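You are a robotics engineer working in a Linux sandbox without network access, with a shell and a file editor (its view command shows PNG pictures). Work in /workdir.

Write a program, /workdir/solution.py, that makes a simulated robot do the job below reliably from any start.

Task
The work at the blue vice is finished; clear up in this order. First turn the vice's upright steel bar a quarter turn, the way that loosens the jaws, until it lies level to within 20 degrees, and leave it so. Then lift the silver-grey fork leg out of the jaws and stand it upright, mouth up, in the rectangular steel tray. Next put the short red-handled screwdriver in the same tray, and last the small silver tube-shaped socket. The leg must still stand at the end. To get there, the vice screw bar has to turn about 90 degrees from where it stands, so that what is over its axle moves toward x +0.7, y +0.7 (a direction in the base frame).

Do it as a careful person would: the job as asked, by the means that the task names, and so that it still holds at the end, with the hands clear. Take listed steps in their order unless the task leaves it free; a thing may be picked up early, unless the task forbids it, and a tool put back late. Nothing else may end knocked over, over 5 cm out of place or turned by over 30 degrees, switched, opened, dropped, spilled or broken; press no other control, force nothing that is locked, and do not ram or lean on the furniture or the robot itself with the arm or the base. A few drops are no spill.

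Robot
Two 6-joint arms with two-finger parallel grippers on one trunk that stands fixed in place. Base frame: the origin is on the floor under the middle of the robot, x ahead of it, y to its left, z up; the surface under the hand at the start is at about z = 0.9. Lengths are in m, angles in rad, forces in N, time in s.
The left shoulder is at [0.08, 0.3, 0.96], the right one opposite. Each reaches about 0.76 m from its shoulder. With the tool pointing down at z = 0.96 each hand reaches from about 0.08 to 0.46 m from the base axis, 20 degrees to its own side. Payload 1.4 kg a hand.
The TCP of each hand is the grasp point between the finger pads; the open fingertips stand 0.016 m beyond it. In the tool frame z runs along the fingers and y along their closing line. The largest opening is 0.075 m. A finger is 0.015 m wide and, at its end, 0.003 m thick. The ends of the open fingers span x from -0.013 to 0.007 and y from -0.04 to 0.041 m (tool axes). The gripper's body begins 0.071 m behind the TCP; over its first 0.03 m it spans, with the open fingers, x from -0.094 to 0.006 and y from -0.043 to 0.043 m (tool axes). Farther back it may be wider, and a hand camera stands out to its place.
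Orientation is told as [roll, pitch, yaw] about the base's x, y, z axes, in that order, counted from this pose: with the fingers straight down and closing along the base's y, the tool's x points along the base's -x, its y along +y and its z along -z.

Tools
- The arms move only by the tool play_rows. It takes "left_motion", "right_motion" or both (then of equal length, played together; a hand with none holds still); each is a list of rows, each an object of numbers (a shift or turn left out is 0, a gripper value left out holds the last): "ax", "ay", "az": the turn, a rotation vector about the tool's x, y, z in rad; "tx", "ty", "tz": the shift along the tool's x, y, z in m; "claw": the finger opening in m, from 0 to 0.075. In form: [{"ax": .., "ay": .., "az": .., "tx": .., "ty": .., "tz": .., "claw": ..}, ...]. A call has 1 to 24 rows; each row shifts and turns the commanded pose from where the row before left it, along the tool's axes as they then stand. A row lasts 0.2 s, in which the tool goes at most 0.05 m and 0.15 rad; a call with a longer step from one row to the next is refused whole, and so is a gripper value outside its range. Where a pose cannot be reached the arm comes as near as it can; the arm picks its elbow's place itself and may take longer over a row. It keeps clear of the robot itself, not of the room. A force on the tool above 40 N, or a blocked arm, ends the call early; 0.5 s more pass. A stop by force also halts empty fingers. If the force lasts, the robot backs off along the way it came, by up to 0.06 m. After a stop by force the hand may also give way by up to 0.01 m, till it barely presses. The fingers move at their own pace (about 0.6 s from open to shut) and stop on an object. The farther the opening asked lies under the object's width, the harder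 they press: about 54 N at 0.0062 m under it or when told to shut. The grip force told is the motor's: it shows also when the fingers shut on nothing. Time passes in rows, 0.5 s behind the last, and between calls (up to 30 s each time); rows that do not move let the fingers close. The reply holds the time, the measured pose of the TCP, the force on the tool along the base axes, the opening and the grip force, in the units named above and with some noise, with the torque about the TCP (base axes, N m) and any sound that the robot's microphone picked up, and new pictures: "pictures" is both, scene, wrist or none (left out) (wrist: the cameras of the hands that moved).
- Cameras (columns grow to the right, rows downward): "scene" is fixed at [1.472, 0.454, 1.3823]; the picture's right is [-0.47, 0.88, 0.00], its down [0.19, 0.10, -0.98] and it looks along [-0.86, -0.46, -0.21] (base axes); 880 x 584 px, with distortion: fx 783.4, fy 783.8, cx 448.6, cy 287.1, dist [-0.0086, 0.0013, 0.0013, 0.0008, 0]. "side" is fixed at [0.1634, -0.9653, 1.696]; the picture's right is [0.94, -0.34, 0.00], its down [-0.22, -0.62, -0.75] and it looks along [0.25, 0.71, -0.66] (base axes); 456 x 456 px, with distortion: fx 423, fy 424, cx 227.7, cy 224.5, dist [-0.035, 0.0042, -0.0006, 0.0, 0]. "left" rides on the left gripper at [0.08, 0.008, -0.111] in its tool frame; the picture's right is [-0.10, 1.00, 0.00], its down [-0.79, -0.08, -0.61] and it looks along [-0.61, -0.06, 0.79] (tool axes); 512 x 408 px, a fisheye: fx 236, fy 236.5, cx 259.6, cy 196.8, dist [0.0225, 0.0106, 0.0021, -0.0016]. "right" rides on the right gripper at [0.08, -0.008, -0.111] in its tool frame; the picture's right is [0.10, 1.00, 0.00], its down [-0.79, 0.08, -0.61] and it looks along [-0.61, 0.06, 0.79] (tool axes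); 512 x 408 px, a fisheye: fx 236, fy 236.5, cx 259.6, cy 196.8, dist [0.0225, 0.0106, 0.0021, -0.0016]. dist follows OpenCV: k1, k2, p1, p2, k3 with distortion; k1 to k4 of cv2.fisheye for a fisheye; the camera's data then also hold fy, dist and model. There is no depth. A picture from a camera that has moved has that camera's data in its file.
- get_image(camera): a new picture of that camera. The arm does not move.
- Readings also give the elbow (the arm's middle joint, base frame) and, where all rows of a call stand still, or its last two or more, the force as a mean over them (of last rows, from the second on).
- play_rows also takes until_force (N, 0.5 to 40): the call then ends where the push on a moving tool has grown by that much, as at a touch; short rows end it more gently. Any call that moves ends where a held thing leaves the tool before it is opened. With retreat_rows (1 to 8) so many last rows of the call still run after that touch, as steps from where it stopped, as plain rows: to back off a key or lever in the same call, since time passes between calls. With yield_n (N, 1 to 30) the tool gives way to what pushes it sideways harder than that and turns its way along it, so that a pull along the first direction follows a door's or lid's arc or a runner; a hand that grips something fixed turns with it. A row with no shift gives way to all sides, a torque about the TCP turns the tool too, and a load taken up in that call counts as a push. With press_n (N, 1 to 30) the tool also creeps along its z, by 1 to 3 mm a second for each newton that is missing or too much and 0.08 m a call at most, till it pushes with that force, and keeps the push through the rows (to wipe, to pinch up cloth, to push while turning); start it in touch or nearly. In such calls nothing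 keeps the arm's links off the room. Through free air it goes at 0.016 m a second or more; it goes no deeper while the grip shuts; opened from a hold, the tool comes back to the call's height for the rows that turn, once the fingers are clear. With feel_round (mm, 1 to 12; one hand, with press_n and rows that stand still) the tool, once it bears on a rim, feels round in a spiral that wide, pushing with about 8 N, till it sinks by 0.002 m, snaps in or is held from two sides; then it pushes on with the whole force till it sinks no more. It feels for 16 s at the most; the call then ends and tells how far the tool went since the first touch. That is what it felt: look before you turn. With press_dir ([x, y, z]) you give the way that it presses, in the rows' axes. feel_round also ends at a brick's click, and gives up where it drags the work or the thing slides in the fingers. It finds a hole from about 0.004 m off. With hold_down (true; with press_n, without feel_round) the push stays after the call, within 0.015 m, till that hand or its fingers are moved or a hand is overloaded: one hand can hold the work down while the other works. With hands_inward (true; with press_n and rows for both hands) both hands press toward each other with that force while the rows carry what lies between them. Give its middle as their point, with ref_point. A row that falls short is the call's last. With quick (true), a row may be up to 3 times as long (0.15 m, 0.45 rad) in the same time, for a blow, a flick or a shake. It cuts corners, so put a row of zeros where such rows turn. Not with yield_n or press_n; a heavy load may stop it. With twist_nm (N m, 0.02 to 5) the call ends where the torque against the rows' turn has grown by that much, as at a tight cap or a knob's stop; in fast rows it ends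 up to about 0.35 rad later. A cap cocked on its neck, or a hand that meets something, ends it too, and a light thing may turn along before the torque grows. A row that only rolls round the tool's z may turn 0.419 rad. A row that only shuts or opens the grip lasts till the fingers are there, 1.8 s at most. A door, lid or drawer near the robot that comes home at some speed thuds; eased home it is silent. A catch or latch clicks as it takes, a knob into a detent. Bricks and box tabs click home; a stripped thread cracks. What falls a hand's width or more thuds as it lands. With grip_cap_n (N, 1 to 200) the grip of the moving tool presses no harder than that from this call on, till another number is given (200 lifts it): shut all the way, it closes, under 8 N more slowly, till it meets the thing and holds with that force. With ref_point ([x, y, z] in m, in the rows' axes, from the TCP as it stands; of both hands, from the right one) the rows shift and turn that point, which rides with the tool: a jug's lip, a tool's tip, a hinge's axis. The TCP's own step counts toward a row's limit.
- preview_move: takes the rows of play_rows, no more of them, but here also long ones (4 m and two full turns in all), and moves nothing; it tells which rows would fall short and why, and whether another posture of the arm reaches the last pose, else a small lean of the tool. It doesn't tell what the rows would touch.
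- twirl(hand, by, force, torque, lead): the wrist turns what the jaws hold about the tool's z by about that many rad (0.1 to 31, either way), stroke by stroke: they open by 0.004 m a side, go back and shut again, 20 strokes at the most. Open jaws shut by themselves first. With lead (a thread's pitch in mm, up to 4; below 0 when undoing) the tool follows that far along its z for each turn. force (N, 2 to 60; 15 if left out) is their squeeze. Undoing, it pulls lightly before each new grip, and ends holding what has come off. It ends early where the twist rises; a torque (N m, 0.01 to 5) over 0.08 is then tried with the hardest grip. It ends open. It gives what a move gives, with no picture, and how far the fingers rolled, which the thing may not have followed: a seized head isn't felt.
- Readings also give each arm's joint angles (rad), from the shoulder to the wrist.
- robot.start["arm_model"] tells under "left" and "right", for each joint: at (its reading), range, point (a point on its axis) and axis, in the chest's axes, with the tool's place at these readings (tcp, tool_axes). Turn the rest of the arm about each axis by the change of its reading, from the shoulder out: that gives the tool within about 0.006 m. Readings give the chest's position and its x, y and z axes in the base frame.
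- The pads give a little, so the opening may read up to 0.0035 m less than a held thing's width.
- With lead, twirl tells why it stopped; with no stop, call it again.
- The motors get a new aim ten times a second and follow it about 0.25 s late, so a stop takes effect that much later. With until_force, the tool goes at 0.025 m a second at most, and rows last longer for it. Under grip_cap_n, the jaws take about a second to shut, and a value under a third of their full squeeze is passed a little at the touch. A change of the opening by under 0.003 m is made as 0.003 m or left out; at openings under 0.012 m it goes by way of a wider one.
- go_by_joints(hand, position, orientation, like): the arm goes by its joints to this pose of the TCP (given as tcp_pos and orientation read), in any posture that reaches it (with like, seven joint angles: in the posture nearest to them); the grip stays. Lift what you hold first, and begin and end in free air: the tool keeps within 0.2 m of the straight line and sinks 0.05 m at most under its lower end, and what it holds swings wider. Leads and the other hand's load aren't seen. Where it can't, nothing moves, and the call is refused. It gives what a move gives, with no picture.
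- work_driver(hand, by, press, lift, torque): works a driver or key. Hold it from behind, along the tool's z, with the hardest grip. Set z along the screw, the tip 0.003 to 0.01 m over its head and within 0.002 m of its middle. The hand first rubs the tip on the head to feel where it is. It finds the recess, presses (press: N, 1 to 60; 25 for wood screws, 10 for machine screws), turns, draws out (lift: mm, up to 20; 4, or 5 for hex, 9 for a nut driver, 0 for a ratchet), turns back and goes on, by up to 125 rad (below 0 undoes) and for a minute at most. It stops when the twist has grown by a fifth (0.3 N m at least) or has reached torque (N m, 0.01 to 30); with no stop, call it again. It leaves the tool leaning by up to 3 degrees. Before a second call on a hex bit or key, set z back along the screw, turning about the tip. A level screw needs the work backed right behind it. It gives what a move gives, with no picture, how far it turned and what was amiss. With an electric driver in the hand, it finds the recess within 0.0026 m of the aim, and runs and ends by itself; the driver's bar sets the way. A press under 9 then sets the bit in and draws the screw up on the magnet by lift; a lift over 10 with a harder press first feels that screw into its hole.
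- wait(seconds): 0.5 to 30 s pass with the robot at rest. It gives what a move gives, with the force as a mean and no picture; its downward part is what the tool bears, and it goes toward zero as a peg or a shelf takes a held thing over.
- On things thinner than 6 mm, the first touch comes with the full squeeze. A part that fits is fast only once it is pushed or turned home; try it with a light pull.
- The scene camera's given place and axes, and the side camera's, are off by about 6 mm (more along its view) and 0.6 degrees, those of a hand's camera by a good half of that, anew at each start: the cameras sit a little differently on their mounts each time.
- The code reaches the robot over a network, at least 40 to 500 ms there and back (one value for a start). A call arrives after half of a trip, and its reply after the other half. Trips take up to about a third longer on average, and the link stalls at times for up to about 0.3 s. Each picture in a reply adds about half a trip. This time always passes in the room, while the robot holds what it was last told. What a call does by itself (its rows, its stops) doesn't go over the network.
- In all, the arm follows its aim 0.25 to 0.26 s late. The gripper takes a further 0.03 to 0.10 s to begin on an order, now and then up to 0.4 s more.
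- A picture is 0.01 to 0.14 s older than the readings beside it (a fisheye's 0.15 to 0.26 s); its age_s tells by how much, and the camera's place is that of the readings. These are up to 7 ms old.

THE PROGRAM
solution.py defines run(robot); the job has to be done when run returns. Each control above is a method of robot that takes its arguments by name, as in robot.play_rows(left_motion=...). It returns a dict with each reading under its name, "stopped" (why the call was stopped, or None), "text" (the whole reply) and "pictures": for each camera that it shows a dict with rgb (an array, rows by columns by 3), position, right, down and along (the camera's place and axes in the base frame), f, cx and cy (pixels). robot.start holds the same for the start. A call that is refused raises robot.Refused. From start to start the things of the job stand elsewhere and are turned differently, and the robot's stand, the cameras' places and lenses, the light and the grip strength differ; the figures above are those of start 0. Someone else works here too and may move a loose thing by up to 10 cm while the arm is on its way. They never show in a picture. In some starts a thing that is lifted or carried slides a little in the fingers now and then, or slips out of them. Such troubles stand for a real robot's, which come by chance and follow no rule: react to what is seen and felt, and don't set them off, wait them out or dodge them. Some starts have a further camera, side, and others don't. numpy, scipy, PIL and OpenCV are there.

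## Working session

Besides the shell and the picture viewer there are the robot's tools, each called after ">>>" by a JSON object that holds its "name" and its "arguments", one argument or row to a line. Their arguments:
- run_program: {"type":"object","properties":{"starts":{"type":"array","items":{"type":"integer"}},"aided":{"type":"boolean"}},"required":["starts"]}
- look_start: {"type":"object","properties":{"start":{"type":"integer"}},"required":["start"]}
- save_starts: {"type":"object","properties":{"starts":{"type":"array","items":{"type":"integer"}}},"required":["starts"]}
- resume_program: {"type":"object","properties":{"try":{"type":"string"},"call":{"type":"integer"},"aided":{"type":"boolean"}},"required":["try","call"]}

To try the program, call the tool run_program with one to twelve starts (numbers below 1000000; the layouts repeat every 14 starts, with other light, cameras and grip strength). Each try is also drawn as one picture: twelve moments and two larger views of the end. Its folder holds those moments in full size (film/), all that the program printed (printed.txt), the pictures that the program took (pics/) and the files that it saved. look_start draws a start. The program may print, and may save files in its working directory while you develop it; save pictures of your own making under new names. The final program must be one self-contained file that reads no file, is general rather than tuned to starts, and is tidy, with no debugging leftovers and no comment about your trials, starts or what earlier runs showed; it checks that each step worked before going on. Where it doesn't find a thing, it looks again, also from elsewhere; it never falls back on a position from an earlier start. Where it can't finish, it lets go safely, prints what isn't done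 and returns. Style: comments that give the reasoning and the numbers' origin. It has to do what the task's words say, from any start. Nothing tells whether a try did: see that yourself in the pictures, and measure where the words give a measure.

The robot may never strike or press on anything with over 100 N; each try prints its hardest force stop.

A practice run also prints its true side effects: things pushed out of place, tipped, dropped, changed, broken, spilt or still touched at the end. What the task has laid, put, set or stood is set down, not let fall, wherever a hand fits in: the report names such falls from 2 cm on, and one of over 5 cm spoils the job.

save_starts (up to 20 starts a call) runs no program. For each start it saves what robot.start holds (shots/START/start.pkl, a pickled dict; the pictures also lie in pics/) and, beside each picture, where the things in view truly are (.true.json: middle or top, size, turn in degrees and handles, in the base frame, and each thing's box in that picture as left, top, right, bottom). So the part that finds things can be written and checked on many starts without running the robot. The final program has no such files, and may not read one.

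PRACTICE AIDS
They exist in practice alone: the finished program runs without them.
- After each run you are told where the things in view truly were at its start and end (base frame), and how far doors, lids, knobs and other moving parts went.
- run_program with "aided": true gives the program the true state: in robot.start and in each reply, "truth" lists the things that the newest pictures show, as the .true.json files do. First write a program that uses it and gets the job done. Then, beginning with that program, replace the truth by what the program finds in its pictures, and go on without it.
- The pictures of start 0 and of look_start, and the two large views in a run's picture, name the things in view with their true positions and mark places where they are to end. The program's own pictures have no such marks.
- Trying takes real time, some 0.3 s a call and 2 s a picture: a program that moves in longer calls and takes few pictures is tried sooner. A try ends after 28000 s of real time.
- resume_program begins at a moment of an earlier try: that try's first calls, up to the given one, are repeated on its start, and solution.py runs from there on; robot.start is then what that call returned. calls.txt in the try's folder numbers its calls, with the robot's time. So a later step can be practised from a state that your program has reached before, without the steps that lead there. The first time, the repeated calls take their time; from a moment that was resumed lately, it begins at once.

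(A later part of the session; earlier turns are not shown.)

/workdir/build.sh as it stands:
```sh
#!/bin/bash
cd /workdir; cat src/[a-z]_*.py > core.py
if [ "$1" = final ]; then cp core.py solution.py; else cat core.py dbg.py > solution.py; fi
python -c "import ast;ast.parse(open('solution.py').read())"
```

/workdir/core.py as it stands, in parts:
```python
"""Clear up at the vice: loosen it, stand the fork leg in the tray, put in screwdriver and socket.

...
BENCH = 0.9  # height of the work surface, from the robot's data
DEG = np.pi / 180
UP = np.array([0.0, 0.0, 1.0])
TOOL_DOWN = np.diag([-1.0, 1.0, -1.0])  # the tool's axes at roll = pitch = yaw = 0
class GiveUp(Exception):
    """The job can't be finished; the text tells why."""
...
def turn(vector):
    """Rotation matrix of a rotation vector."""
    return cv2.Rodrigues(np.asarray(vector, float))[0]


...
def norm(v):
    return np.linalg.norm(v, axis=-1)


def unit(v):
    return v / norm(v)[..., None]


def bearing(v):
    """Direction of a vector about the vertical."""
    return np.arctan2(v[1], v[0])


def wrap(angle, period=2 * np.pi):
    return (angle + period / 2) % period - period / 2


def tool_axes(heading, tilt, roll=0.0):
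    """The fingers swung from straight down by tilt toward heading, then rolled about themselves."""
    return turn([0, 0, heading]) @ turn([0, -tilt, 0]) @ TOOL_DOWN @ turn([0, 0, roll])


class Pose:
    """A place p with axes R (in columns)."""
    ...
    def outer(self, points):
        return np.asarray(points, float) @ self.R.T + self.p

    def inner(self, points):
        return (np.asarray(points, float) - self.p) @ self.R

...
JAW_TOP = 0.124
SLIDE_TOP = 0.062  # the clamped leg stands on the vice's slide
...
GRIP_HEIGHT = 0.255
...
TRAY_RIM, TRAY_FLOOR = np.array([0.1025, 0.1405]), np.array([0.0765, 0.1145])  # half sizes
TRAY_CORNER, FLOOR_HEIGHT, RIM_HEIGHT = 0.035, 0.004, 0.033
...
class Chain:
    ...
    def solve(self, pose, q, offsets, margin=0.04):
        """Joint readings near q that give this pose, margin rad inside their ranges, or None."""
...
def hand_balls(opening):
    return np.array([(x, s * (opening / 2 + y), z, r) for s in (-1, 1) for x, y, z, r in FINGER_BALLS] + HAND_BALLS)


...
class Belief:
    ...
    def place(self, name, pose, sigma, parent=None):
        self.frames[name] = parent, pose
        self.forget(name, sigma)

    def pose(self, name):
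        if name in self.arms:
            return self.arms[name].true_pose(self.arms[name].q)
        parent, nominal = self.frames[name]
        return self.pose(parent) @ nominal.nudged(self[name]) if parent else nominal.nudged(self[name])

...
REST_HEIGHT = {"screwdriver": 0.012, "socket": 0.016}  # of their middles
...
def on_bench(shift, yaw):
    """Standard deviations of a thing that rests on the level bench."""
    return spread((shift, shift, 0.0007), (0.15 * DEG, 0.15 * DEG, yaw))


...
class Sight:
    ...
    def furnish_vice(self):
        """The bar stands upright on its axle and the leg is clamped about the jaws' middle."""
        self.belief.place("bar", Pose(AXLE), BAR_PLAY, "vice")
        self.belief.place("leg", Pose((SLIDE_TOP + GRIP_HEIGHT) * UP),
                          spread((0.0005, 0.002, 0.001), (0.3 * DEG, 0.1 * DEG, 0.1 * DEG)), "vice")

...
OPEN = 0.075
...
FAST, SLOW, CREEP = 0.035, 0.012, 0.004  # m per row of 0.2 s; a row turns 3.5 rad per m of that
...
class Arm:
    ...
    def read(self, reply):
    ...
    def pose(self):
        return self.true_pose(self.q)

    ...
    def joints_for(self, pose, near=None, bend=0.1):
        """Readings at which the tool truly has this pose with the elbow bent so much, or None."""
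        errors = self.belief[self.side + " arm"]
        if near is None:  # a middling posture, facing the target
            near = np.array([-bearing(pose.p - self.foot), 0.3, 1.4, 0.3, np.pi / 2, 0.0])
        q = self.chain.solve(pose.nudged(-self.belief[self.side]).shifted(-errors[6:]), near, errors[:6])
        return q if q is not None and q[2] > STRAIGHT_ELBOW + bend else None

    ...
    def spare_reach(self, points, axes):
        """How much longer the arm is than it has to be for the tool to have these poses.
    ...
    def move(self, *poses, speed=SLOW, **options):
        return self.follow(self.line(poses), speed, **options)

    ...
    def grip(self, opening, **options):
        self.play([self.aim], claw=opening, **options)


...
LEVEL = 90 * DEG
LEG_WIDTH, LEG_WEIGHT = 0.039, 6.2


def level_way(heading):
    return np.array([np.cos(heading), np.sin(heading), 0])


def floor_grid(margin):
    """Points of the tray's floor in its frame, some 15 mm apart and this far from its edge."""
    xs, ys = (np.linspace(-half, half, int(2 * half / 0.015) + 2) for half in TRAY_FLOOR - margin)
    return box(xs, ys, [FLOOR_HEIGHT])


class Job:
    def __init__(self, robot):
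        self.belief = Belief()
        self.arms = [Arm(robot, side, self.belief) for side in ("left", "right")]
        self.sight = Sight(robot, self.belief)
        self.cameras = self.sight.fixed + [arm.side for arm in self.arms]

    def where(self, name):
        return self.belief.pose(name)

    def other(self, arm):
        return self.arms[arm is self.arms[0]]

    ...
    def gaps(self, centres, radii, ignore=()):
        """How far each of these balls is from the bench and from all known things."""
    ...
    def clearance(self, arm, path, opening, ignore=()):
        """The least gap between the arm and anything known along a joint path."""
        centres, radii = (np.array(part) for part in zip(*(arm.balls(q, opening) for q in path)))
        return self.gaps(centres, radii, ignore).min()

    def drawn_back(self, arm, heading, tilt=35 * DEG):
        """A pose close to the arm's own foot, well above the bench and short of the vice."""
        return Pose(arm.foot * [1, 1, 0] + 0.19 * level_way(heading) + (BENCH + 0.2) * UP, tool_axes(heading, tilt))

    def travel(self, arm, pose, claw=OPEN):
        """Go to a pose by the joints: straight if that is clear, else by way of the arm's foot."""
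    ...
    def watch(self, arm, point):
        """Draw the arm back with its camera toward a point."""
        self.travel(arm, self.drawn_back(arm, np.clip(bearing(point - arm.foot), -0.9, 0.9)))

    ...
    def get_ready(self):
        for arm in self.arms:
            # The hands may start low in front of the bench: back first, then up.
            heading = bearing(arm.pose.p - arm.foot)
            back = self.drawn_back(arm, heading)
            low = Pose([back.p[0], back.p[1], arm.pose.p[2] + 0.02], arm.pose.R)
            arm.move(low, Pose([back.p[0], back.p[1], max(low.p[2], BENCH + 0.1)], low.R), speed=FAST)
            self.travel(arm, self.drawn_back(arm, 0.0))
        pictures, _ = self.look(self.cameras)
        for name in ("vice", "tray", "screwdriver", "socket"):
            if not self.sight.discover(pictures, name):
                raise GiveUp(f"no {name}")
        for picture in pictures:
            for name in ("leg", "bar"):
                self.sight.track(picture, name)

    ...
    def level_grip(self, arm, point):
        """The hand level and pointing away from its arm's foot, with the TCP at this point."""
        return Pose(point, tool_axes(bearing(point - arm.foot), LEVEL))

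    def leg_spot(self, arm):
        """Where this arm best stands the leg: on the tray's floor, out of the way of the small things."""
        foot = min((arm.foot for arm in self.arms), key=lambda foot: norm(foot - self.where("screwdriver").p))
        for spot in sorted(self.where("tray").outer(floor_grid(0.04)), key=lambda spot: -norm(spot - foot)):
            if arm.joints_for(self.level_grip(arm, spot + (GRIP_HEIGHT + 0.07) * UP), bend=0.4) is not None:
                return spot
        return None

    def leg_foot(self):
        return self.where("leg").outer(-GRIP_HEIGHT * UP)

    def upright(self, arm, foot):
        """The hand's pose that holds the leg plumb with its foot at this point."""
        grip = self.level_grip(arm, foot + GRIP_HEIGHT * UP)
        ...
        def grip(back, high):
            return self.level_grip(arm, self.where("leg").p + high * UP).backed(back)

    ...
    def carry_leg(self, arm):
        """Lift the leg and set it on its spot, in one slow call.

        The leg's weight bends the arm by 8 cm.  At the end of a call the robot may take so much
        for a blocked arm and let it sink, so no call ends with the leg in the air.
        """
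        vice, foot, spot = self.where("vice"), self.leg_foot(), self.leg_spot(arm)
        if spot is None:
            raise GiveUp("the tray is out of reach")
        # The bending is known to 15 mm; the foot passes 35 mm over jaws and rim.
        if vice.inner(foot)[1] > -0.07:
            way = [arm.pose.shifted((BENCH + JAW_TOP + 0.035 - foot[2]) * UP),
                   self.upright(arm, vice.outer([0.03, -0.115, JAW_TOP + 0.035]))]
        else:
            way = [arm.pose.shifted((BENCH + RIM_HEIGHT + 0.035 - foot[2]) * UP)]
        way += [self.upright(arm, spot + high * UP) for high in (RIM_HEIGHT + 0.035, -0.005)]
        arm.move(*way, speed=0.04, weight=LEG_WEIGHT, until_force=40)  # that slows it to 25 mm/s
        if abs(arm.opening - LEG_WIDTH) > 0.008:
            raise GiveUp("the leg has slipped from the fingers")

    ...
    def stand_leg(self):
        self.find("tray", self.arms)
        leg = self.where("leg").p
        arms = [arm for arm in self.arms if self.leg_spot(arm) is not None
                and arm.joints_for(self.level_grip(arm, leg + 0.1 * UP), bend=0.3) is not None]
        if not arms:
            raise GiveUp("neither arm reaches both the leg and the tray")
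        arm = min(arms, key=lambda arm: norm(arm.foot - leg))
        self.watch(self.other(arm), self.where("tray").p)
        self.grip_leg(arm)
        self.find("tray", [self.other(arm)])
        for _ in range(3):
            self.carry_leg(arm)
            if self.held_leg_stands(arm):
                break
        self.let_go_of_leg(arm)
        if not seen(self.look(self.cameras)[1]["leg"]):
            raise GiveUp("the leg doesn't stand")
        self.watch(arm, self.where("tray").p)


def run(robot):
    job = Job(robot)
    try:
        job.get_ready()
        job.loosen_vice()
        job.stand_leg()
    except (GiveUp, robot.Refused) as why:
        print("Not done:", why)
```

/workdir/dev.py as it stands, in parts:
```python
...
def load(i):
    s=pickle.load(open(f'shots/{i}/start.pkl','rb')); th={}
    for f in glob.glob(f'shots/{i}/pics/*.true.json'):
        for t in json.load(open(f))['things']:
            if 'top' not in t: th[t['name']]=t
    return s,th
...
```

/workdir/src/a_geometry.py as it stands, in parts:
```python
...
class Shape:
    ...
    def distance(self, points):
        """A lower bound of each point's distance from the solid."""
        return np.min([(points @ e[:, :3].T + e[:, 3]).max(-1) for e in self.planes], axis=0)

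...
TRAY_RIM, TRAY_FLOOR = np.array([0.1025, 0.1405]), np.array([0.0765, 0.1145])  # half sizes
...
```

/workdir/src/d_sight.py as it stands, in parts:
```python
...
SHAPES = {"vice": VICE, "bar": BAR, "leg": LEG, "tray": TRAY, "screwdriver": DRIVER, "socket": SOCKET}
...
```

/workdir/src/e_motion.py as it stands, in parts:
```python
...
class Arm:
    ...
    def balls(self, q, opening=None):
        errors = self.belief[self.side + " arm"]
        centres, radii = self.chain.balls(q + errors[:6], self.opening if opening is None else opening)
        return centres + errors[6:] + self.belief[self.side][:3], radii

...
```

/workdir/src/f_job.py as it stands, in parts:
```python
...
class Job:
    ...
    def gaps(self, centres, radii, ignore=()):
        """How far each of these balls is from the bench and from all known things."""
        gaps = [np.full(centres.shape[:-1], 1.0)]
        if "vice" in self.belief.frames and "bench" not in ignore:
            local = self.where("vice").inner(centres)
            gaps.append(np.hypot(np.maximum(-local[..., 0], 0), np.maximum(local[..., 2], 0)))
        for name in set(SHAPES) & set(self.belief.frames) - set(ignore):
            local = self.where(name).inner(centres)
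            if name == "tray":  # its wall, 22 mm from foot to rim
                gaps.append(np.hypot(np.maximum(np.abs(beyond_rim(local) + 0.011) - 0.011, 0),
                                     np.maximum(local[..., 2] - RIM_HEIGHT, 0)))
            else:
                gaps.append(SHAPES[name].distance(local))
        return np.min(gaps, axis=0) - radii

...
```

```bash
cd /workdir && cat dev.py | head -40 && python - <<'E'
s=open('src/f_job.py').read()
old=s[s.index("            # The hands may start low in front"):s.index("            self.travel(arm, self.drawn_back(arm, 0.0))")]
s=s.replace(old,'''            if arm.pose.p[2] < BENCH + 0.05:  # it starts low in front of the bench: back first, then up
                back = self.drawn_back(arm, bearing(arm.pose.p - arm.foot))
                arm.move(Pose([*back.p[:2], arm.pose.p[2] + 0.02], arm.pose.R), speed=FAST)
''')
old=s[s.index("    def leg_spot(self, arm):"):s.index("    def leg_foot(self):")]
s=s.replace(old,'''    def leg_spot(self, arm):
        """Where this arm best stands the leg, and how much reach it has to spare over that spot.

        The best is the farthest from the arm that brings the small things, while 25 mm are spare.
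        """
        foot = min((arm.foot for arm in self.arms), key=lambda foot: norm(foot - self.where("screwdriver").p))
        spots = self.where("tray").outer(floor_grid(0.04))
        grips = [self.level_grip(arm, spot + (GRIP_HEIGHT + RIM_HEIGHT + LEG_MARGIN) * UP) for spot in spots]
        spare = np.array([arm.spare_reach(grip.p, grip.R) for grip in grips])
        best = np.argmax(norm(spots - foot) + 10 * np.minimum(spare, 0.025))
        return spots[best], spare[best]

''')
s=s.replace('''        vice, foot, spot = self.where("vice"), self.leg_foot(), self.leg_spot(arm)
        if spot is None:
            raise GiveUp("the tray is out of reach")
        # The bending is known to 15 mm; the foot passes 35 mm over jaws and rim.
''','''        vice, foot, spot = self.where("vice"), self.leg_foot(), self.leg_spot(arm)[0]
''')
s=s.replace("JAW_TOP + 0.035","JAW_TOP + LEG_MARGIN").replace("RIM_HEIGHT + 0.035","RIM_HEIGHT + LEG_MARGIN")
s=s.replace("LEG_WIDTH, LEG_WEIGHT = 0.039, 6.2\n","LEG_WIDTH, LEG_WEIGHT = 0.039, 6.2\nLEG_MARGIN = 0.03  # its foot passes so high over jaws and rim; the arm's bending is known to 15 mm\n")
old=s[s.index("        leg = self.where(\"leg\").p\n"):s.index("        self.watch(self.other(arm), self.where(\"tray\").p)")]
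s=s.replace(old,'''
        def spare(arm):
            top = self.level_grip(arm, self.where("leg").p + (JAW_TOP - SLIDE_TOP + LEG_MARGIN) * UP)
            return min(arm.spare_reach(top.p, top.R), self.leg_spot(arm)[1])

        arm = max(self.arms, key=spare)
        if spare(arm) < 0:
            raise GiveUp("neither arm reaches both the leg and the tray")
''')
a=s.index("\n\ndef run(robot):")
s=s[:a]+'''
    # ---- the small things

    def strain(self, arm, name, grip, opening):
        """How awkward a grip is at each of its places: it grows fast as reach or room run out."""
        spare = arm.spare_reach(grip.p + LIFT * UP - 0.02 * unit(grip.R[:, 2] * [1, 1, 0]), grip.R)
        strain, hand = np.where(spare > 0, tightness(spare), np.inf), hand_balls(opening)
        centres = grip.p[spare > 0, None] + hand[:, :3] @ grip.R.T
        strain[spare > 0] += tightness(self.gaps(centres, hand[:, 3], (name, "bench")).min(1))
        return strain

    def picks(self, arm, name, tilt):
        """The ways to take a small thing at this tilt, the easiest first: strain, heading, opening."""
        thing, ways = self.where(name), []
        for heading in bearing(thing.p - arm.foot) + HEADINGS:
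            # The closing fingers turn the screwdriver into line, if it lies under 45 degrees askew.
            skew = abs(wrap(heading - thing.yaw, np.pi)) * (name == "screwdriver")
            if skew < 45 * DEG:
                # Both things are 24 mm thick, a tilted finger is 25 mm long there, and 12 mm a side are spare.
                opening = min(0.024 / np.cos(skew) + 0.025 * np.tan(skew) + 0.024, OPEN)
                strain = self.strain(arm, name, low_grip(thing.p[None], name, heading, tilt), opening)[0]
                ways.append((strain + tightness(0.06 * (48 * DEG - skew)) + askew(heading, thing.p - arm.foot),
                             heading, opening))
        return sorted(ways)

    def puts(self, arm, name, tilt, forward):
        """The ways to lay a held thing in the tray, the easiest first: strain, heading, spot.

        forward is 1 if the thing's x points away from the hand, else -1.
        """
        tray, ways = self.where("tray"), []
        spots = tray.outer(floor_grid(0.015) + REST_HEIGHT[name] * UP)
        along, radii = np.transpose(BODIES[name])
        for heading in bearing(tray.p - arm.foot) + HEADINGS:
            body = spots[:, None] + forward * along[:, None] * level_way(heading)
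            room = np.minimum(self.gaps(body, radii, (name, "bench", "tray")),
                              (TRAY_FLOOR + 0.004 - np.abs(tray.inner(body)[..., :2])).min(-1) - radii)
            strain = (self.strain(arm, name, low_grip(spots, name, heading, tilt), RELEASE)
                      + tightness(room.min(1)) + askew(heading, tray.p - arm.foot))
            ways.append((strain.min(), heading, spots[strain.argmin()]))
        return sorted(ways, key=lambda way: way[0])

    def plan(self, name):
        """The arm, tilt, heading and opening with which a thing is most easily taken and laid down."""
        plans = []
        for arm, tilt in itertools.product(self.arms, TILTS):
            for strain, heading, opening in self.picks(arm, name, tilt)[:1]:
                if np.isfinite(strain):
                    forward = np.sign(np.cos(heading - self.where(name).yaw))
                    strain += self.puts(arm, name, tilt, forward)[0][0] + tightness(0.06 * (62 * DEG - tilt))
                    plans.append((strain, arm, tilt, heading, opening))
        strain, *plan = min(plans, key=lambda plan: plan[0], default=(np.inf,))
        if not np.isfinite(strain):
            raise GiveUp(f"no arm reaches both the {name} and the tray")
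        return plan
'''+s[a:]
s=s.replace('''

def level_way(heading):''','''
TILTS = np.arange(20, 51, 5) * DEG  # beyond 50 degrees the camera under the hand meets the bench
HEADINGS = np.arange(-90, 91, 7.5) * DEG  # counted from the way out from the arm's foot
LIFT = RIM_HEIGHT + 0.015  # small things travel low, so that a slip does no harm
RELEASE = 0.042  # the opening that lets them go
# Balls that cover each small thing: place along its x, and radius.
BODIES = {"screwdriver": [(-0.017, 0.012), (0.0, 0.012), (0.02, 0.011), (0.045, 0.003), (0.062, 0.003), (0.08, 0.003)],
          "socket": [(0.0, 0.014)]}


def level_way(heading):''')
s=s.replace('''

class Job:''','''

def low_grip(middle, name, heading, tilt):
    """The hand's pose round a small thing's middle, with the fingertips 2 mm over what it rests on."""
    # The tips' lowest corner is at (7, 16) mm in the tool's (x, z); it stands some 5 mm ahead of the TCP.
    height = 0.002 + 0.007 * np.sin(tilt) + 0.016 * np.cos(tilt) - REST_HEIGHT[name]
    return Pose(middle + height * UP - 0.004 * level_way(heading), tool_axes(heading, tilt))


def tightness(margin):
    """The cost of a margin; 8 mm, twice the hand's usual miss, make it e times smaller."""
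    return np.exp(-margin / 0.008)


def askew(heading, outward):
    """A small cost that keeps the wrist straight where nothing else decides."""
    return 0.05 * wrap(heading - bearing(outward)) ** 2


class Job:''')
open('src/f_job.py','w').write(s)
E
./build.sh
cat > mock.py <<'E'
"""kinematic mock: perfect arms, belief from truth"""
import pickle, json, glob, sys, time
exec(open('/workdir/core.py').read())
np.set_printoptions(precision=3,suppress=True,linewidth=200)
def truth(k):
    th={}
    for f in glob.glob(f'/workdir/shots/{k}/pics/*.true.json'):
        d=json.load(open(f))
        for t in (d if isinstance(d,list) else d['things']):
            if 'centre' in t and 'top' not in t: th[t['name']]=t
    return th
class Fake:
    class Refused(Exception): pass
    def __init__(s,k):
        s.start=pickle.load(open(f'/workdir/shots/{k}/start.pkl','rb')); s.r=dict(s.start,stopped=None); s.n=0; s.width=0
    def play_rows(s,**kw):
        side='left' if 'left_motion' in kw else 'right'; arm=s.job.belief.arms[side]; rows=kw[side+'_motion']; s.n+=1
        for row in rows:
            assert norm(np.array([row[k] for k in('tx','ty','tz')]))<=.05 and norm(np.array([row[k] for k in('ax','ay','az')]))<=.15,row
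        if 'until_force' in kw: s.slow=len(rows)
        q=arm.q; a=arm.chain.forward(q)[0]
        for row in rows:
            a=a@Pose([row[k] for k in('tx','ty','tz')],turn([row[k] for k in('ax','ay','az')]))
            q2=arm.chain.solve(a,q,np.zeros(6),0.0)
            if q2 is None: print('   aim out of reach',side,a.p)
            else: q=q2
        q=arm.chain.solve(arm.aim,q,np.zeros(6),0.0)
        s.r[side+'_joint angles']=np.insert(q,2,0); s.r[side+'_tcp_pos']=arm.aim.p
        s.r[side+'_orientation']=Rotation.from_matrix(arm.aim.R@TOOL_DOWN).as_euler('xyz')
        if 'claw' in rows[-1]: s.r[side+'_grip_width']=max(rows[-1]['claw'],s.width)
        return dict(s.r)
def make(k):
    rb=Fake(k); job=rb.job=Job(rb); th=truth(k); b=job.belief
    P=lambda n,z:Pose([*th[n]['centre'][:2],z],turn([0,0,th[n]['yaw']*DEG]))
    b.place('vice',P('fork leg',.9),on_bench(.001,.01)); job.sight.furnish_vice()
    b.place('tray',P('small steel tray',.9),on_bench(.001,.01))
    b.place('socket',P('16 mm socket',.916),on_bench(.001,.01))
    b.place('screwdriver',P('red screwdriver',.912)@Pose([-.027,0,0]),on_bench(.001,.01))
    return rb,job
E
cat > t11.py <<'E'
exec(open('mock.py').read())
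for k in range(14):
    rb,job=make(k); t=time.time()
    def spare(arm):
        top = job.level_grip(arm, job.where("leg").p + (JAW_TOP - SLIDE_TOP + LEG_MARGIN) * UP)
        return min(arm.spare_reach(top.p, top.R), job.leg_spot(arm)[1])
    arm=max(job.arms,key=spare); spot,sp=job.leg_spot(arm)
    q=arm.joints_for(job.level_grip(arm,spot+(GRIP_HEIGHT+RIM_HEIGHT+LEG_MARGIN)*UP),bend=0)
    print(k,'leg',arm.side,np.round([spare(a) for a in job.arms],3),job.where('tray').inner(spot)[:2],'elbow',q[2].round(2))
    job.belief.place('leg',Pose(spot+GRIP_HEIGHT*UP,turn([0,0,bearing(spot-arm.foot)])),on_bench(.001,.01))
    for name in('screwdriver','socket'):
        try: arm,tilt,h,op=job.plan(name)
        except GiveUp as e: print('   ',e); continue
        fw=np.sign(np.cos(h-job.where(name).yaw)); s1=job.picks(arm,name,tilt)[0][0]; s2,h2,sp=job.puts(arm,name,tilt,fw)[0]
        g=low_grip(job.where(name).p,name,h,tilt); g2=low_grip(sp,name,h2,tilt); q,q2=arm.joints_for(g),arm.joints_for(g2)
        print('   ',name[:4],arm.side,'tilt %.0f off %.0f skew %.0f'%(tilt/DEG,wrap(h-bearing(g.p-arm.foot))/DEG,wrap(h-job.where(name).yaw,np.pi)/DEG),'s %.2f'%s1,'el',None if q is None else q[2].round(2),'| put s %.2f off %.0f'%(s2,wrap(h2-bearing(sp-arm.foot))/DEG),job.where('tray').inner(sp)[:2],'fw',fw,'el',None if q2 is None else q2[2].round(2),
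          'clear',None if q2 is None else job.clearance(arm,[q2],RELEASE,(name,'bench')).round(3))
        job.belief.place(name,Pose(sp,turn([0,0,h2+(fw<0)*np.pi])),on_bench(.001,.01))
print(time.time()-t)
E
python t11.py
```

```text
from base import *
import json,glob
from mont import mont
def load(i):
    s=pickle.load(open(f'shots/{i}/start.pkl','rb')); th={}
    for f in glob.glob(f'shots/{i}/pics/*.true.json'):
        for t in json.load(open(f))['things']:
            if 'top' not in t: th[t['name']]=t
    return s,th
def truthd(l): return {t['name']:t for t in l if 'top' not in t}
def viceframe(th):
    t=th['fork leg']; return np.array([t['centre'][0],t['centre'][1],0.9]),rv([0,0,np.radians(t['yaw'])])
def rect(cam,o,u,v,ur,vr,res=0.0004,grid=0.01):
    a=np.arange(ur[0],ur[1],res);b=np.arange(vr[1],vr[0],-res)
    X=o+a[None,:,None]*u+b[:,None,None]*v
    uv=cam.proj(X).astype(np.float32)
    im=cv2.remap(np.ascontiguousarray(cam.rgb[...,::-1]),uv[...,0],uv[...,1],cv2.INTER_CUBIC)
    im=(255*(im/255.)**0.75).astype(np.uint8)
    ov=im.copy()
    for g in np.arange(np.ceil(ur[0]/grid),ur[1]/grid):
        x=int(round((g*grid-ur[0])/res)); cv2.line(ov,(x,0),(x,len(b)),(0,255,255) if g%5==0 else (0,200,0),1)
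    for g in np.arange(np.ceil(vr[0]/grid),vr[1]/grid):
        y=int(round((vr[1]-g*grid)/res)); cv2.line(ov,(0,y),(len(a),y),(0,255,255) if g%5==0 else (0,200,0),1)
    im=cv2.addWeighted(im,0.75,ov,0.25,0)
    for g in np.arange(np.ceil(ur[0]/grid),ur[1]/grid):
        if g%5==0: cv2.putText(im,str(int(g*grid*1000)),(int((g*grid-ur[0])/res),len(b)-4),0,0.45,(0,0,255),1)
    for g in np.arange(np.ceil(vr[0]/grid),vr[1]/grid):
        if g%5==0: cv2.putText(im,str(int(g*grid*1000)),(0,int((vr[1]-g*grid)/res)),0,0.45,(0,0,255),1)
    return im
def rrect(a,b,r,n=8):
    P=[]
    for k,(sx,sy) in enumerate([(1,1),(-1,1),(-1,-1),(1,-1)]):
        for t in np.linspace(0,np.pi/2,n)+k*np.pi/2: P.append([sx*(a-r)+r*np.cos(t),sy*(b-r)+r*np.sin(t)])
    return np.array(P)
def dens(P,closed=True,n=10):
    P=np.asarray(P,float)
    if closed: P=np.r_[P,P[:1]]
    return np.concatenate([np.linspace(a,b,n) for a,b in zip(P[:-1],P[1:])])
def overlay(cam,th,s=1):
    im=cv2.resize(cam.rgb[...,::-1],None,fx=s,fy=s,interpolation=cv2.INTER_CUBIC)
0 leg right [-0.05   0.031] [-0.036 -0.074] elbow 1.52
    scre right tilt 25 off -38 skew 10 s 0.04 el 1.48 | put s 0.02 off 14 [0.007 0.043] fw 1.0 el 1.66 clear 0.034
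    sock right tilt 20 off 0 skew 53 s 0.00 el 1.94 | put s 0.27 off -76 [-0.048  0.057] fw 1.0 el 1.39 clear 0.021
1 leg left [ 0.032 -0.084] [0.036 0.   ] elbow 0.99
    scre right tilt 50 off -15 skew 9 s 0.01 el 1.27 | put s 0.49 off 28 [-0.02   0.057] fw 1.0 el 0.97 clear 0.009
    sock right tilt 50 off 0 skew 54 s 0.00 el 1.53 | put s 0.97 off -6 [-0.034  0.014] fw -1.0 el 0.96 clear 0.001
2 leg right [-0.056  0.065] [ 0.036 -0.075] elbow 1.63
    scre right tilt 20 off 23 skew -6 s 0.01 el 1.9 | put s 0.04 off -21 [-0.007  0.057] fw 1.0 el 1.66 clear 0.029
    sock right tilt 30 off 0 skew 35 s 0.00 el None | put s 0.13 off 41 [-0.034 -0.   ] fw -1.0 el 1.72 clear 0.02
3 leg left [ 0.017 -0.078] [ 0.037 -0.075] elbow 0.82
    scre right tilt 50 off -30 skew 30 s 0.24 el 0.84 | put s 0.32 off 3 [0.007 0.043] fw 1.0 el 0.83 clear 0.018
    sock right tilt 45 off 15 skew -5 s 0.06 el 0.99 | put s 1.10 off -19 [0.048 0.071] fw 1.0 el 1.04 clear 0.003
4 leg left [ 0.035 -0.084] [-0.036 -0.03 ] elbow 1.02
    scre right tilt 45 off -38 skew 8 s 0.06 el 1.68 | put s 0.81 off -17 [ 0.034 -0.057] fw 1.0 el 0.83 clear 0.004
    sock right tilt 50 off 0 skew -75 s 0.00 el 1.87 | put s 1.40 off -12 [-0.007 -0.071] fw -1.0 el 0.86 clear -0.001
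5 leg left [ 0.025 -0.084] [-0.036  0.06 ] elbow 0.91
    scre right tilt 45 off -23 skew -9 s 0.04 el 1.27 | put s 0.38 off 22 [ 0.007 -0.043] fw -1.0 el 0.97 clear 0.014
    sock right tilt 45 off 0 skew 6 s 0.00 el 1.97 | put s 0.43 off -21 [-0.034 -0.071] fw -1.0 el 1.06 clear 0.008
6 leg left [ 0.024 -0.084] [-0.037  0.06 ] elbow 0.9
    scre right tilt 50 off -38 skew 14 s 0.08 el 1.12 | put s 0.48 off 14 [ 0.007 -0.043] fw -1.0 el 0.87 clear 0.013
    sock right tilt 50 off 0 skew 78 s 0.00 el 1.97 | put s 0.58 off -21 [-0.034 -0.071] fw -1.0 el 0.86 clear 0.007
7 leg left [ 0.032 -0.083] [ 0.036 -0.015] elbow 0.99
    scre right tilt 50 off -30 skew 16 s 0.04 el 1.07 | put s 0.44 off -10 [-0.007  0.043] fw -1.0 el 1.05 clear 0.012
    sock right tilt 50 off 0 skew -4 s 0.00 el 1.99 | put s 0.70 off 17 [-0.034  0.   ] fw -1.0 el 0.93 clear 0.004
8 leg left [ 0.024 -0.078] [-0.036 -0.03 ] elbow 0.9
    scre right tilt 50 off 0 skew -1 s 0.01 el 1.06 | put s 0.63 off -8 [ 0.021 -0.071] fw 1.0 el 1.07 clear 0.006
    sock right tilt 50 off 0 skew 50 s 0.01 el 1.08 | put s 1.07 off -21 [-0.034 -0.085] fw 1.0 el 0.86 clear 0.001
9 leg left [ 0.041 -0.062] [ 0.036 -0.074] elbow 1.08
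    scre right tilt 35 off 23 skew -4 s 0.02 el 1.1 | put s 0.05 off -25 [-0.007  0.057] fw 1.0 el 1.28 clear 0.028
    sock right tilt 35 off 0 skew 60 s 0.00 el 1.89 | put s 0.37 off 30 [0.048 0.057] fw 1.0 el 0.99 clear 0.013
10 leg left [ 0.09  -0.062] [0.036 0.075] elbow 1.47
    scre right tilt 35 off -23 skew 21 s 0.07 el 1.0 | put s 0.14 off 11 [-0.021 -0.057] fw 1.0 el 1.02 clear 0.018
    sock right tilt 40 off 8 skew 90 s 0.00 el 1.78 | put s 0.19 off -2 [-0.021  0.014] fw 1.0 el 0.92 clear 0.016
11 leg left [ 0.069 -0.063] [0.036 0.075] elbow 1.31
    scre right tilt 45 off -45 skew 12 s 0.04 el 1.42 | put s 0.31 off -4 [-0.021 -0.043] fw 1.0 el 0.81 clear 0.019
    sock right tilt 50 off 0 skew -1 s 0.00 el 1.75 | put s 0.27 off -10 [-0.021  0.028] fw -1.0 el 0.82 clear 0.015
12 leg left [ 0.014 -0.107] [-0.036  0.074] elbow 0.76
    scre right tilt 50 off -38 skew 35 s 0.40 el 0.84 | put s 3.50 off 6 [-0.007 -0.071] fw -1.0 el 0.48 clear 0.005
    sock right tilt 50 off 0 skew 60 s 0.00 el 1.32 | put s 0.67 off 2 [-0.034 -0.028] fw -1.0 el 0.81 clear 0.005
13 leg left [ 0.028 -0.084] [ 0.036 -0.   ] elbow 0.95
    scre right tilt 45 off 8 skew -24 s 0.07 el 1.26 | put s 0.67 off 20 [-0.034  0.071] fw 1.0 el 0.93 clear 0.005
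    sock right tilt 50 off 0 skew 24 s 0.00 el 1.91 | put s 0.72 off 1 [-0.034  0.014] fw -1.0 el 0.86 clear 0.004
0.7045483589172363
```

```bash
cd /workdir && cat > t12.py <<'E'
s=open('t11.py').read()
s=s.replace("        job.belief.place(name,Pose(sp,turn","""        if q2 is not None:
            c,r=arm.balls(q2,RELEASE)
            for nm in ('tray','leg','screwdriver','vice'):
                if nm!=name:
                    g=job.gaps(c,r,set(SHAPES)-{nm}|{'bench'}); 
                    if g.min()<.015: print('        ',nm,g.argmin(),g.min().round(3))
        job.belief.place(name,Pose(sp,turn""").replace("range(14)","(1,3,4,8,12,13)")
exec(s)
E
python t12.py | cut -c1-150
```

```text
1 leg left [ 0.032 -0.084] [0.036 0.   ] elbow 0.99
    scre right tilt 50 off -15 skew 9 s 0.01 el 1.27 | put s 0.49 off 28 [-0.02   0.057] fw 1.0 el 0.97 clear 0.009
         tray 9 0.012
         leg 5 0.009
    sock right tilt 50 off 0 skew 54 s 0.00 el 1.53 | put s 0.97 off -6 [-0.034  0.014] fw -1.0 el 0.96 clear 0.001
         tray 2 0.003
         leg 11 0.004
         screwdriver 8 0.001
3 leg left [ 0.017 -0.078] [ 0.037 -0.075] elbow 0.82
    scre right tilt 50 off -30 skew 30 s 0.24 el 0.84 | put s 0.32 off 3 [0.007 0.043] fw 1.0 el 0.83 clear 0.018
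    sock right tilt 45 off 15 skew -5 s 0.06 el 0.99 | put s 1.10 off -19 [0.048 0.071] fw 1.0 el 1.04 clear 0.003
         tray 8 0.003
         screwdriver 6 0.005
4 leg left [ 0.035 -0.084] [-0.036 -0.03 ] elbow 1.02
    scre right tilt 45 off -38 skew 8 s 0.06 el 1.68 | put s 0.81 off -17 [ 0.034 -0.057] fw 1.0 el 0.83 clear 0.004
         tray 2 0.004
         leg 11 0.008
    sock right tilt 50 off 0 skew -75 s 0.00 el 1.87 | put s 1.40 off -12 [-0.007 -0.071] fw -1.0 el 0.86 clear -0.001
         tray 9 0.004
         leg 5 0.0
         screwdriver 1 -0.001
8 leg left [ 0.024 -0.078] [-0.036 -0.03 ] elbow 0.9
    scre right tilt 50 off 0 skew -1 s 0.01 el 1.06 | put s 0.63 off -8 [ 0.021 -0.071] fw 1.0 el 1.07 clear 0.006
         tray 9 0.006
         leg 11 0.007
    sock right tilt 50 off 0 skew 50 s 0.01 el 1.08 | put s 1.07 off -21 [-0.034 -0.085] fw 1.0 el 0.86 clear 0.001
         tray 8 0.001
         leg 5 0.004
         screwdriver 0 0.012
12 leg left [ 0.014 -0.107] [-0.036  0.074] elbow 0.76
    scre right tilt 50 off -38 skew 35 s 0.40 el 0.84 | put s 3.50 off 6 [-0.007 -0.071] fw -1.0 el 0.48 clear 0.005
         tray 3 0.005
    sock right tilt 50 off 0 skew 60 s 0.00 el 1.32 | put s 0.67 off 2 [-0.034 -0.028] fw -1.0 el 0.81 clear 0.005
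         tray 9 0.005
         leg 11 0.007
         screwdriver 1 0.005
13 leg left [ 0.028 -0.084] [ 0.036 -0.   ] elbow 0.95
    scre right tilt 45 off 8 skew -24 s 0.07 el 1.26 | put s 0.67 off 20 [-0.034  0.071] fw 1.0 el 0.93 clear 0.005
         tray 8 0.005
    sock right tilt 50 off 0 skew 24 s 0.00 el 1.91 | put s 0.72 off 1 [-0.034  0.014] fw -1.0 el 0.86 clear 0.004
         tray 3 0.004
         leg 11 0.011
         screwdriver 8 0.009
0.6792564392089844
```

```bash
cd /workdir && python - <<'E'
s=open('src/f_job.py').read()
s=s.replace('''        The best is the farthest from the arm that brings the small things, while 25 mm are spare.
        """
        foot = min((arm.foot for arm in self.arms), key=lambda foot: norm(foot - self.where("screwdriver").p))
        spots = self.where("tray").outer(floor_grid(0.04))
''','''        The small things will go where the tray is nearest to their arm, so the leg keeps far from there.
        """
        foot = min((arm.foot for arm in self.arms), key=lambda foot: norm(foot - self.where("screwdriver").p))
        spots = self.where("tray").outer(floor_grid(0.038))
        taken = spots[np.argmin(norm(spots - foot))]
''').replace("best = np.argmax(norm(spots - foot) + 10 * np.minimum(spare, 0.025))","best = np.argmax(norm(spots - taken) - 0.1 * tightness(spare))")
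s=s.replace('''            else:
                gaps.append(SHAPES[name].distance(local))''','''            else:  # a touch may topple the leg, so it counts as 15 mm thicker
                gaps.append(SHAPES[name].distance(local) - 0.015 * (name == "leg"))''')
s=s.replace('''        centres = grip.p[spare > 0, None] + hand[:, :3] @ grip.R.T
        strain[spare > 0] += tightness(self.gaps(centres, hand[:, 3], (name, "bench")).min(1))
''','''        centres = grip.p[spare > 0, None] + hand[:, :3] @ grip.R.T
        strain[spare > 0] += tightness(self.gaps(centres, hand[:, 3], (name, "bench"))).sum(1) / 2
        # The fingertips belong on the bench, but the camera (the last ball) has to stay off it.
        strain[spare > 0] += tightness(self.gaps(centres[:, -1], hand[-1, 3], (name,)))
''')
s=s.replace(" + tightness(0.06 * (62 * DEG - tilt))","")
open('src/f_job.py','w').write(s)
E
./build.sh
cat > t13.py <<'E'
exec(open('mock.py').read())
ims=[]
for k in range(14):
    rb,job=make(k); im=np.full((400,330,3),255,np.uint8); c0=job.where('tray').p
    px=lambda p:(int(165-(p[1]-c0[1])*1000),int(170-(p[0]-c0[0])*1000))
    def poly(P,col): cv2.polylines(im,[np.array([px(p) for p in P])],True,col,1)
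    T=job.where('tray')
    for h in(TRAY_RIM,TRAY_FLOOR): poly(T.outer([[h[0],h[1],0],[h[0],-h[1],0],[-h[0],-h[1],0],[-h[0],h[1],0]]),(0,0,0))
    def spare(arm):
        top = job.level_grip(arm, job.where("leg").p + (JAW_TOP - SLIDE_TOP + LEG_MARGIN) * UP)
        return min(arm.spare_reach(top.p, top.R), job.leg_spot(arm)[1])
    arm=max(job.arms,key=spare); spot,sp=job.leg_spot(arm); cv2.circle(im,px(spot),24,(0,0,0),2); txt=['L%d leg spare %.0f'%(k,sp*1e3)]
    job.belief.place('leg',Pose(spot+GRIP_HEIGHT*UP,turn([0,0,bearing(spot-arm.foot)])),on_bench(.001,.01))
    for name,col in(('screwdriver',(0,0,255)),('socket',(255,0,0))):
        arm,tilt,h,op=job.plan(name)
        fw=np.sign(np.cos(h-job.where(name).yaw)); s1=job.picks(arm,name,tilt)[0][0]; s2,h2,sp=job.puts(arm,name,tilt,fw)[0]
        g2=low_grip(sp,name,h2,tilt); q2=arm.joints_for(g2)
        for b in hand_balls(RELEASE)[[0,3,5,6,9,11,-1]]: cv2.circle(im,px(g2.outer(b[:3])),int(b[3]*1000),tuple(int(v*.4+150) for v in col),1)
        for a,r in BODIES[name]: cv2.circle(im,px(sp+fw*a*level_way(h2)),int(r*1000),col,-1)
        txt.append('t%.0f pick %.2f put %.2f el %.2f'%(tilt/DEG,s1,s2,q2[2]))
        job.belief.place(name,Pose(sp,turn([0,0,h2+(fw<0)*np.pi])),on_bench(.001,.01))
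    for i,t in enumerate(txt): cv2.putText(im,t,(4,355+18*i),0,.5,(0,0,0),1)
    ims.append(im)
ims.append(ims[0]*0+255)
cv2.imwrite('tmp/plans.png',np.vstack([np.hstack(ims[i:i+5]) for i in(0,5,10)]))
E
python t13.py
```

```text
(no output)
```

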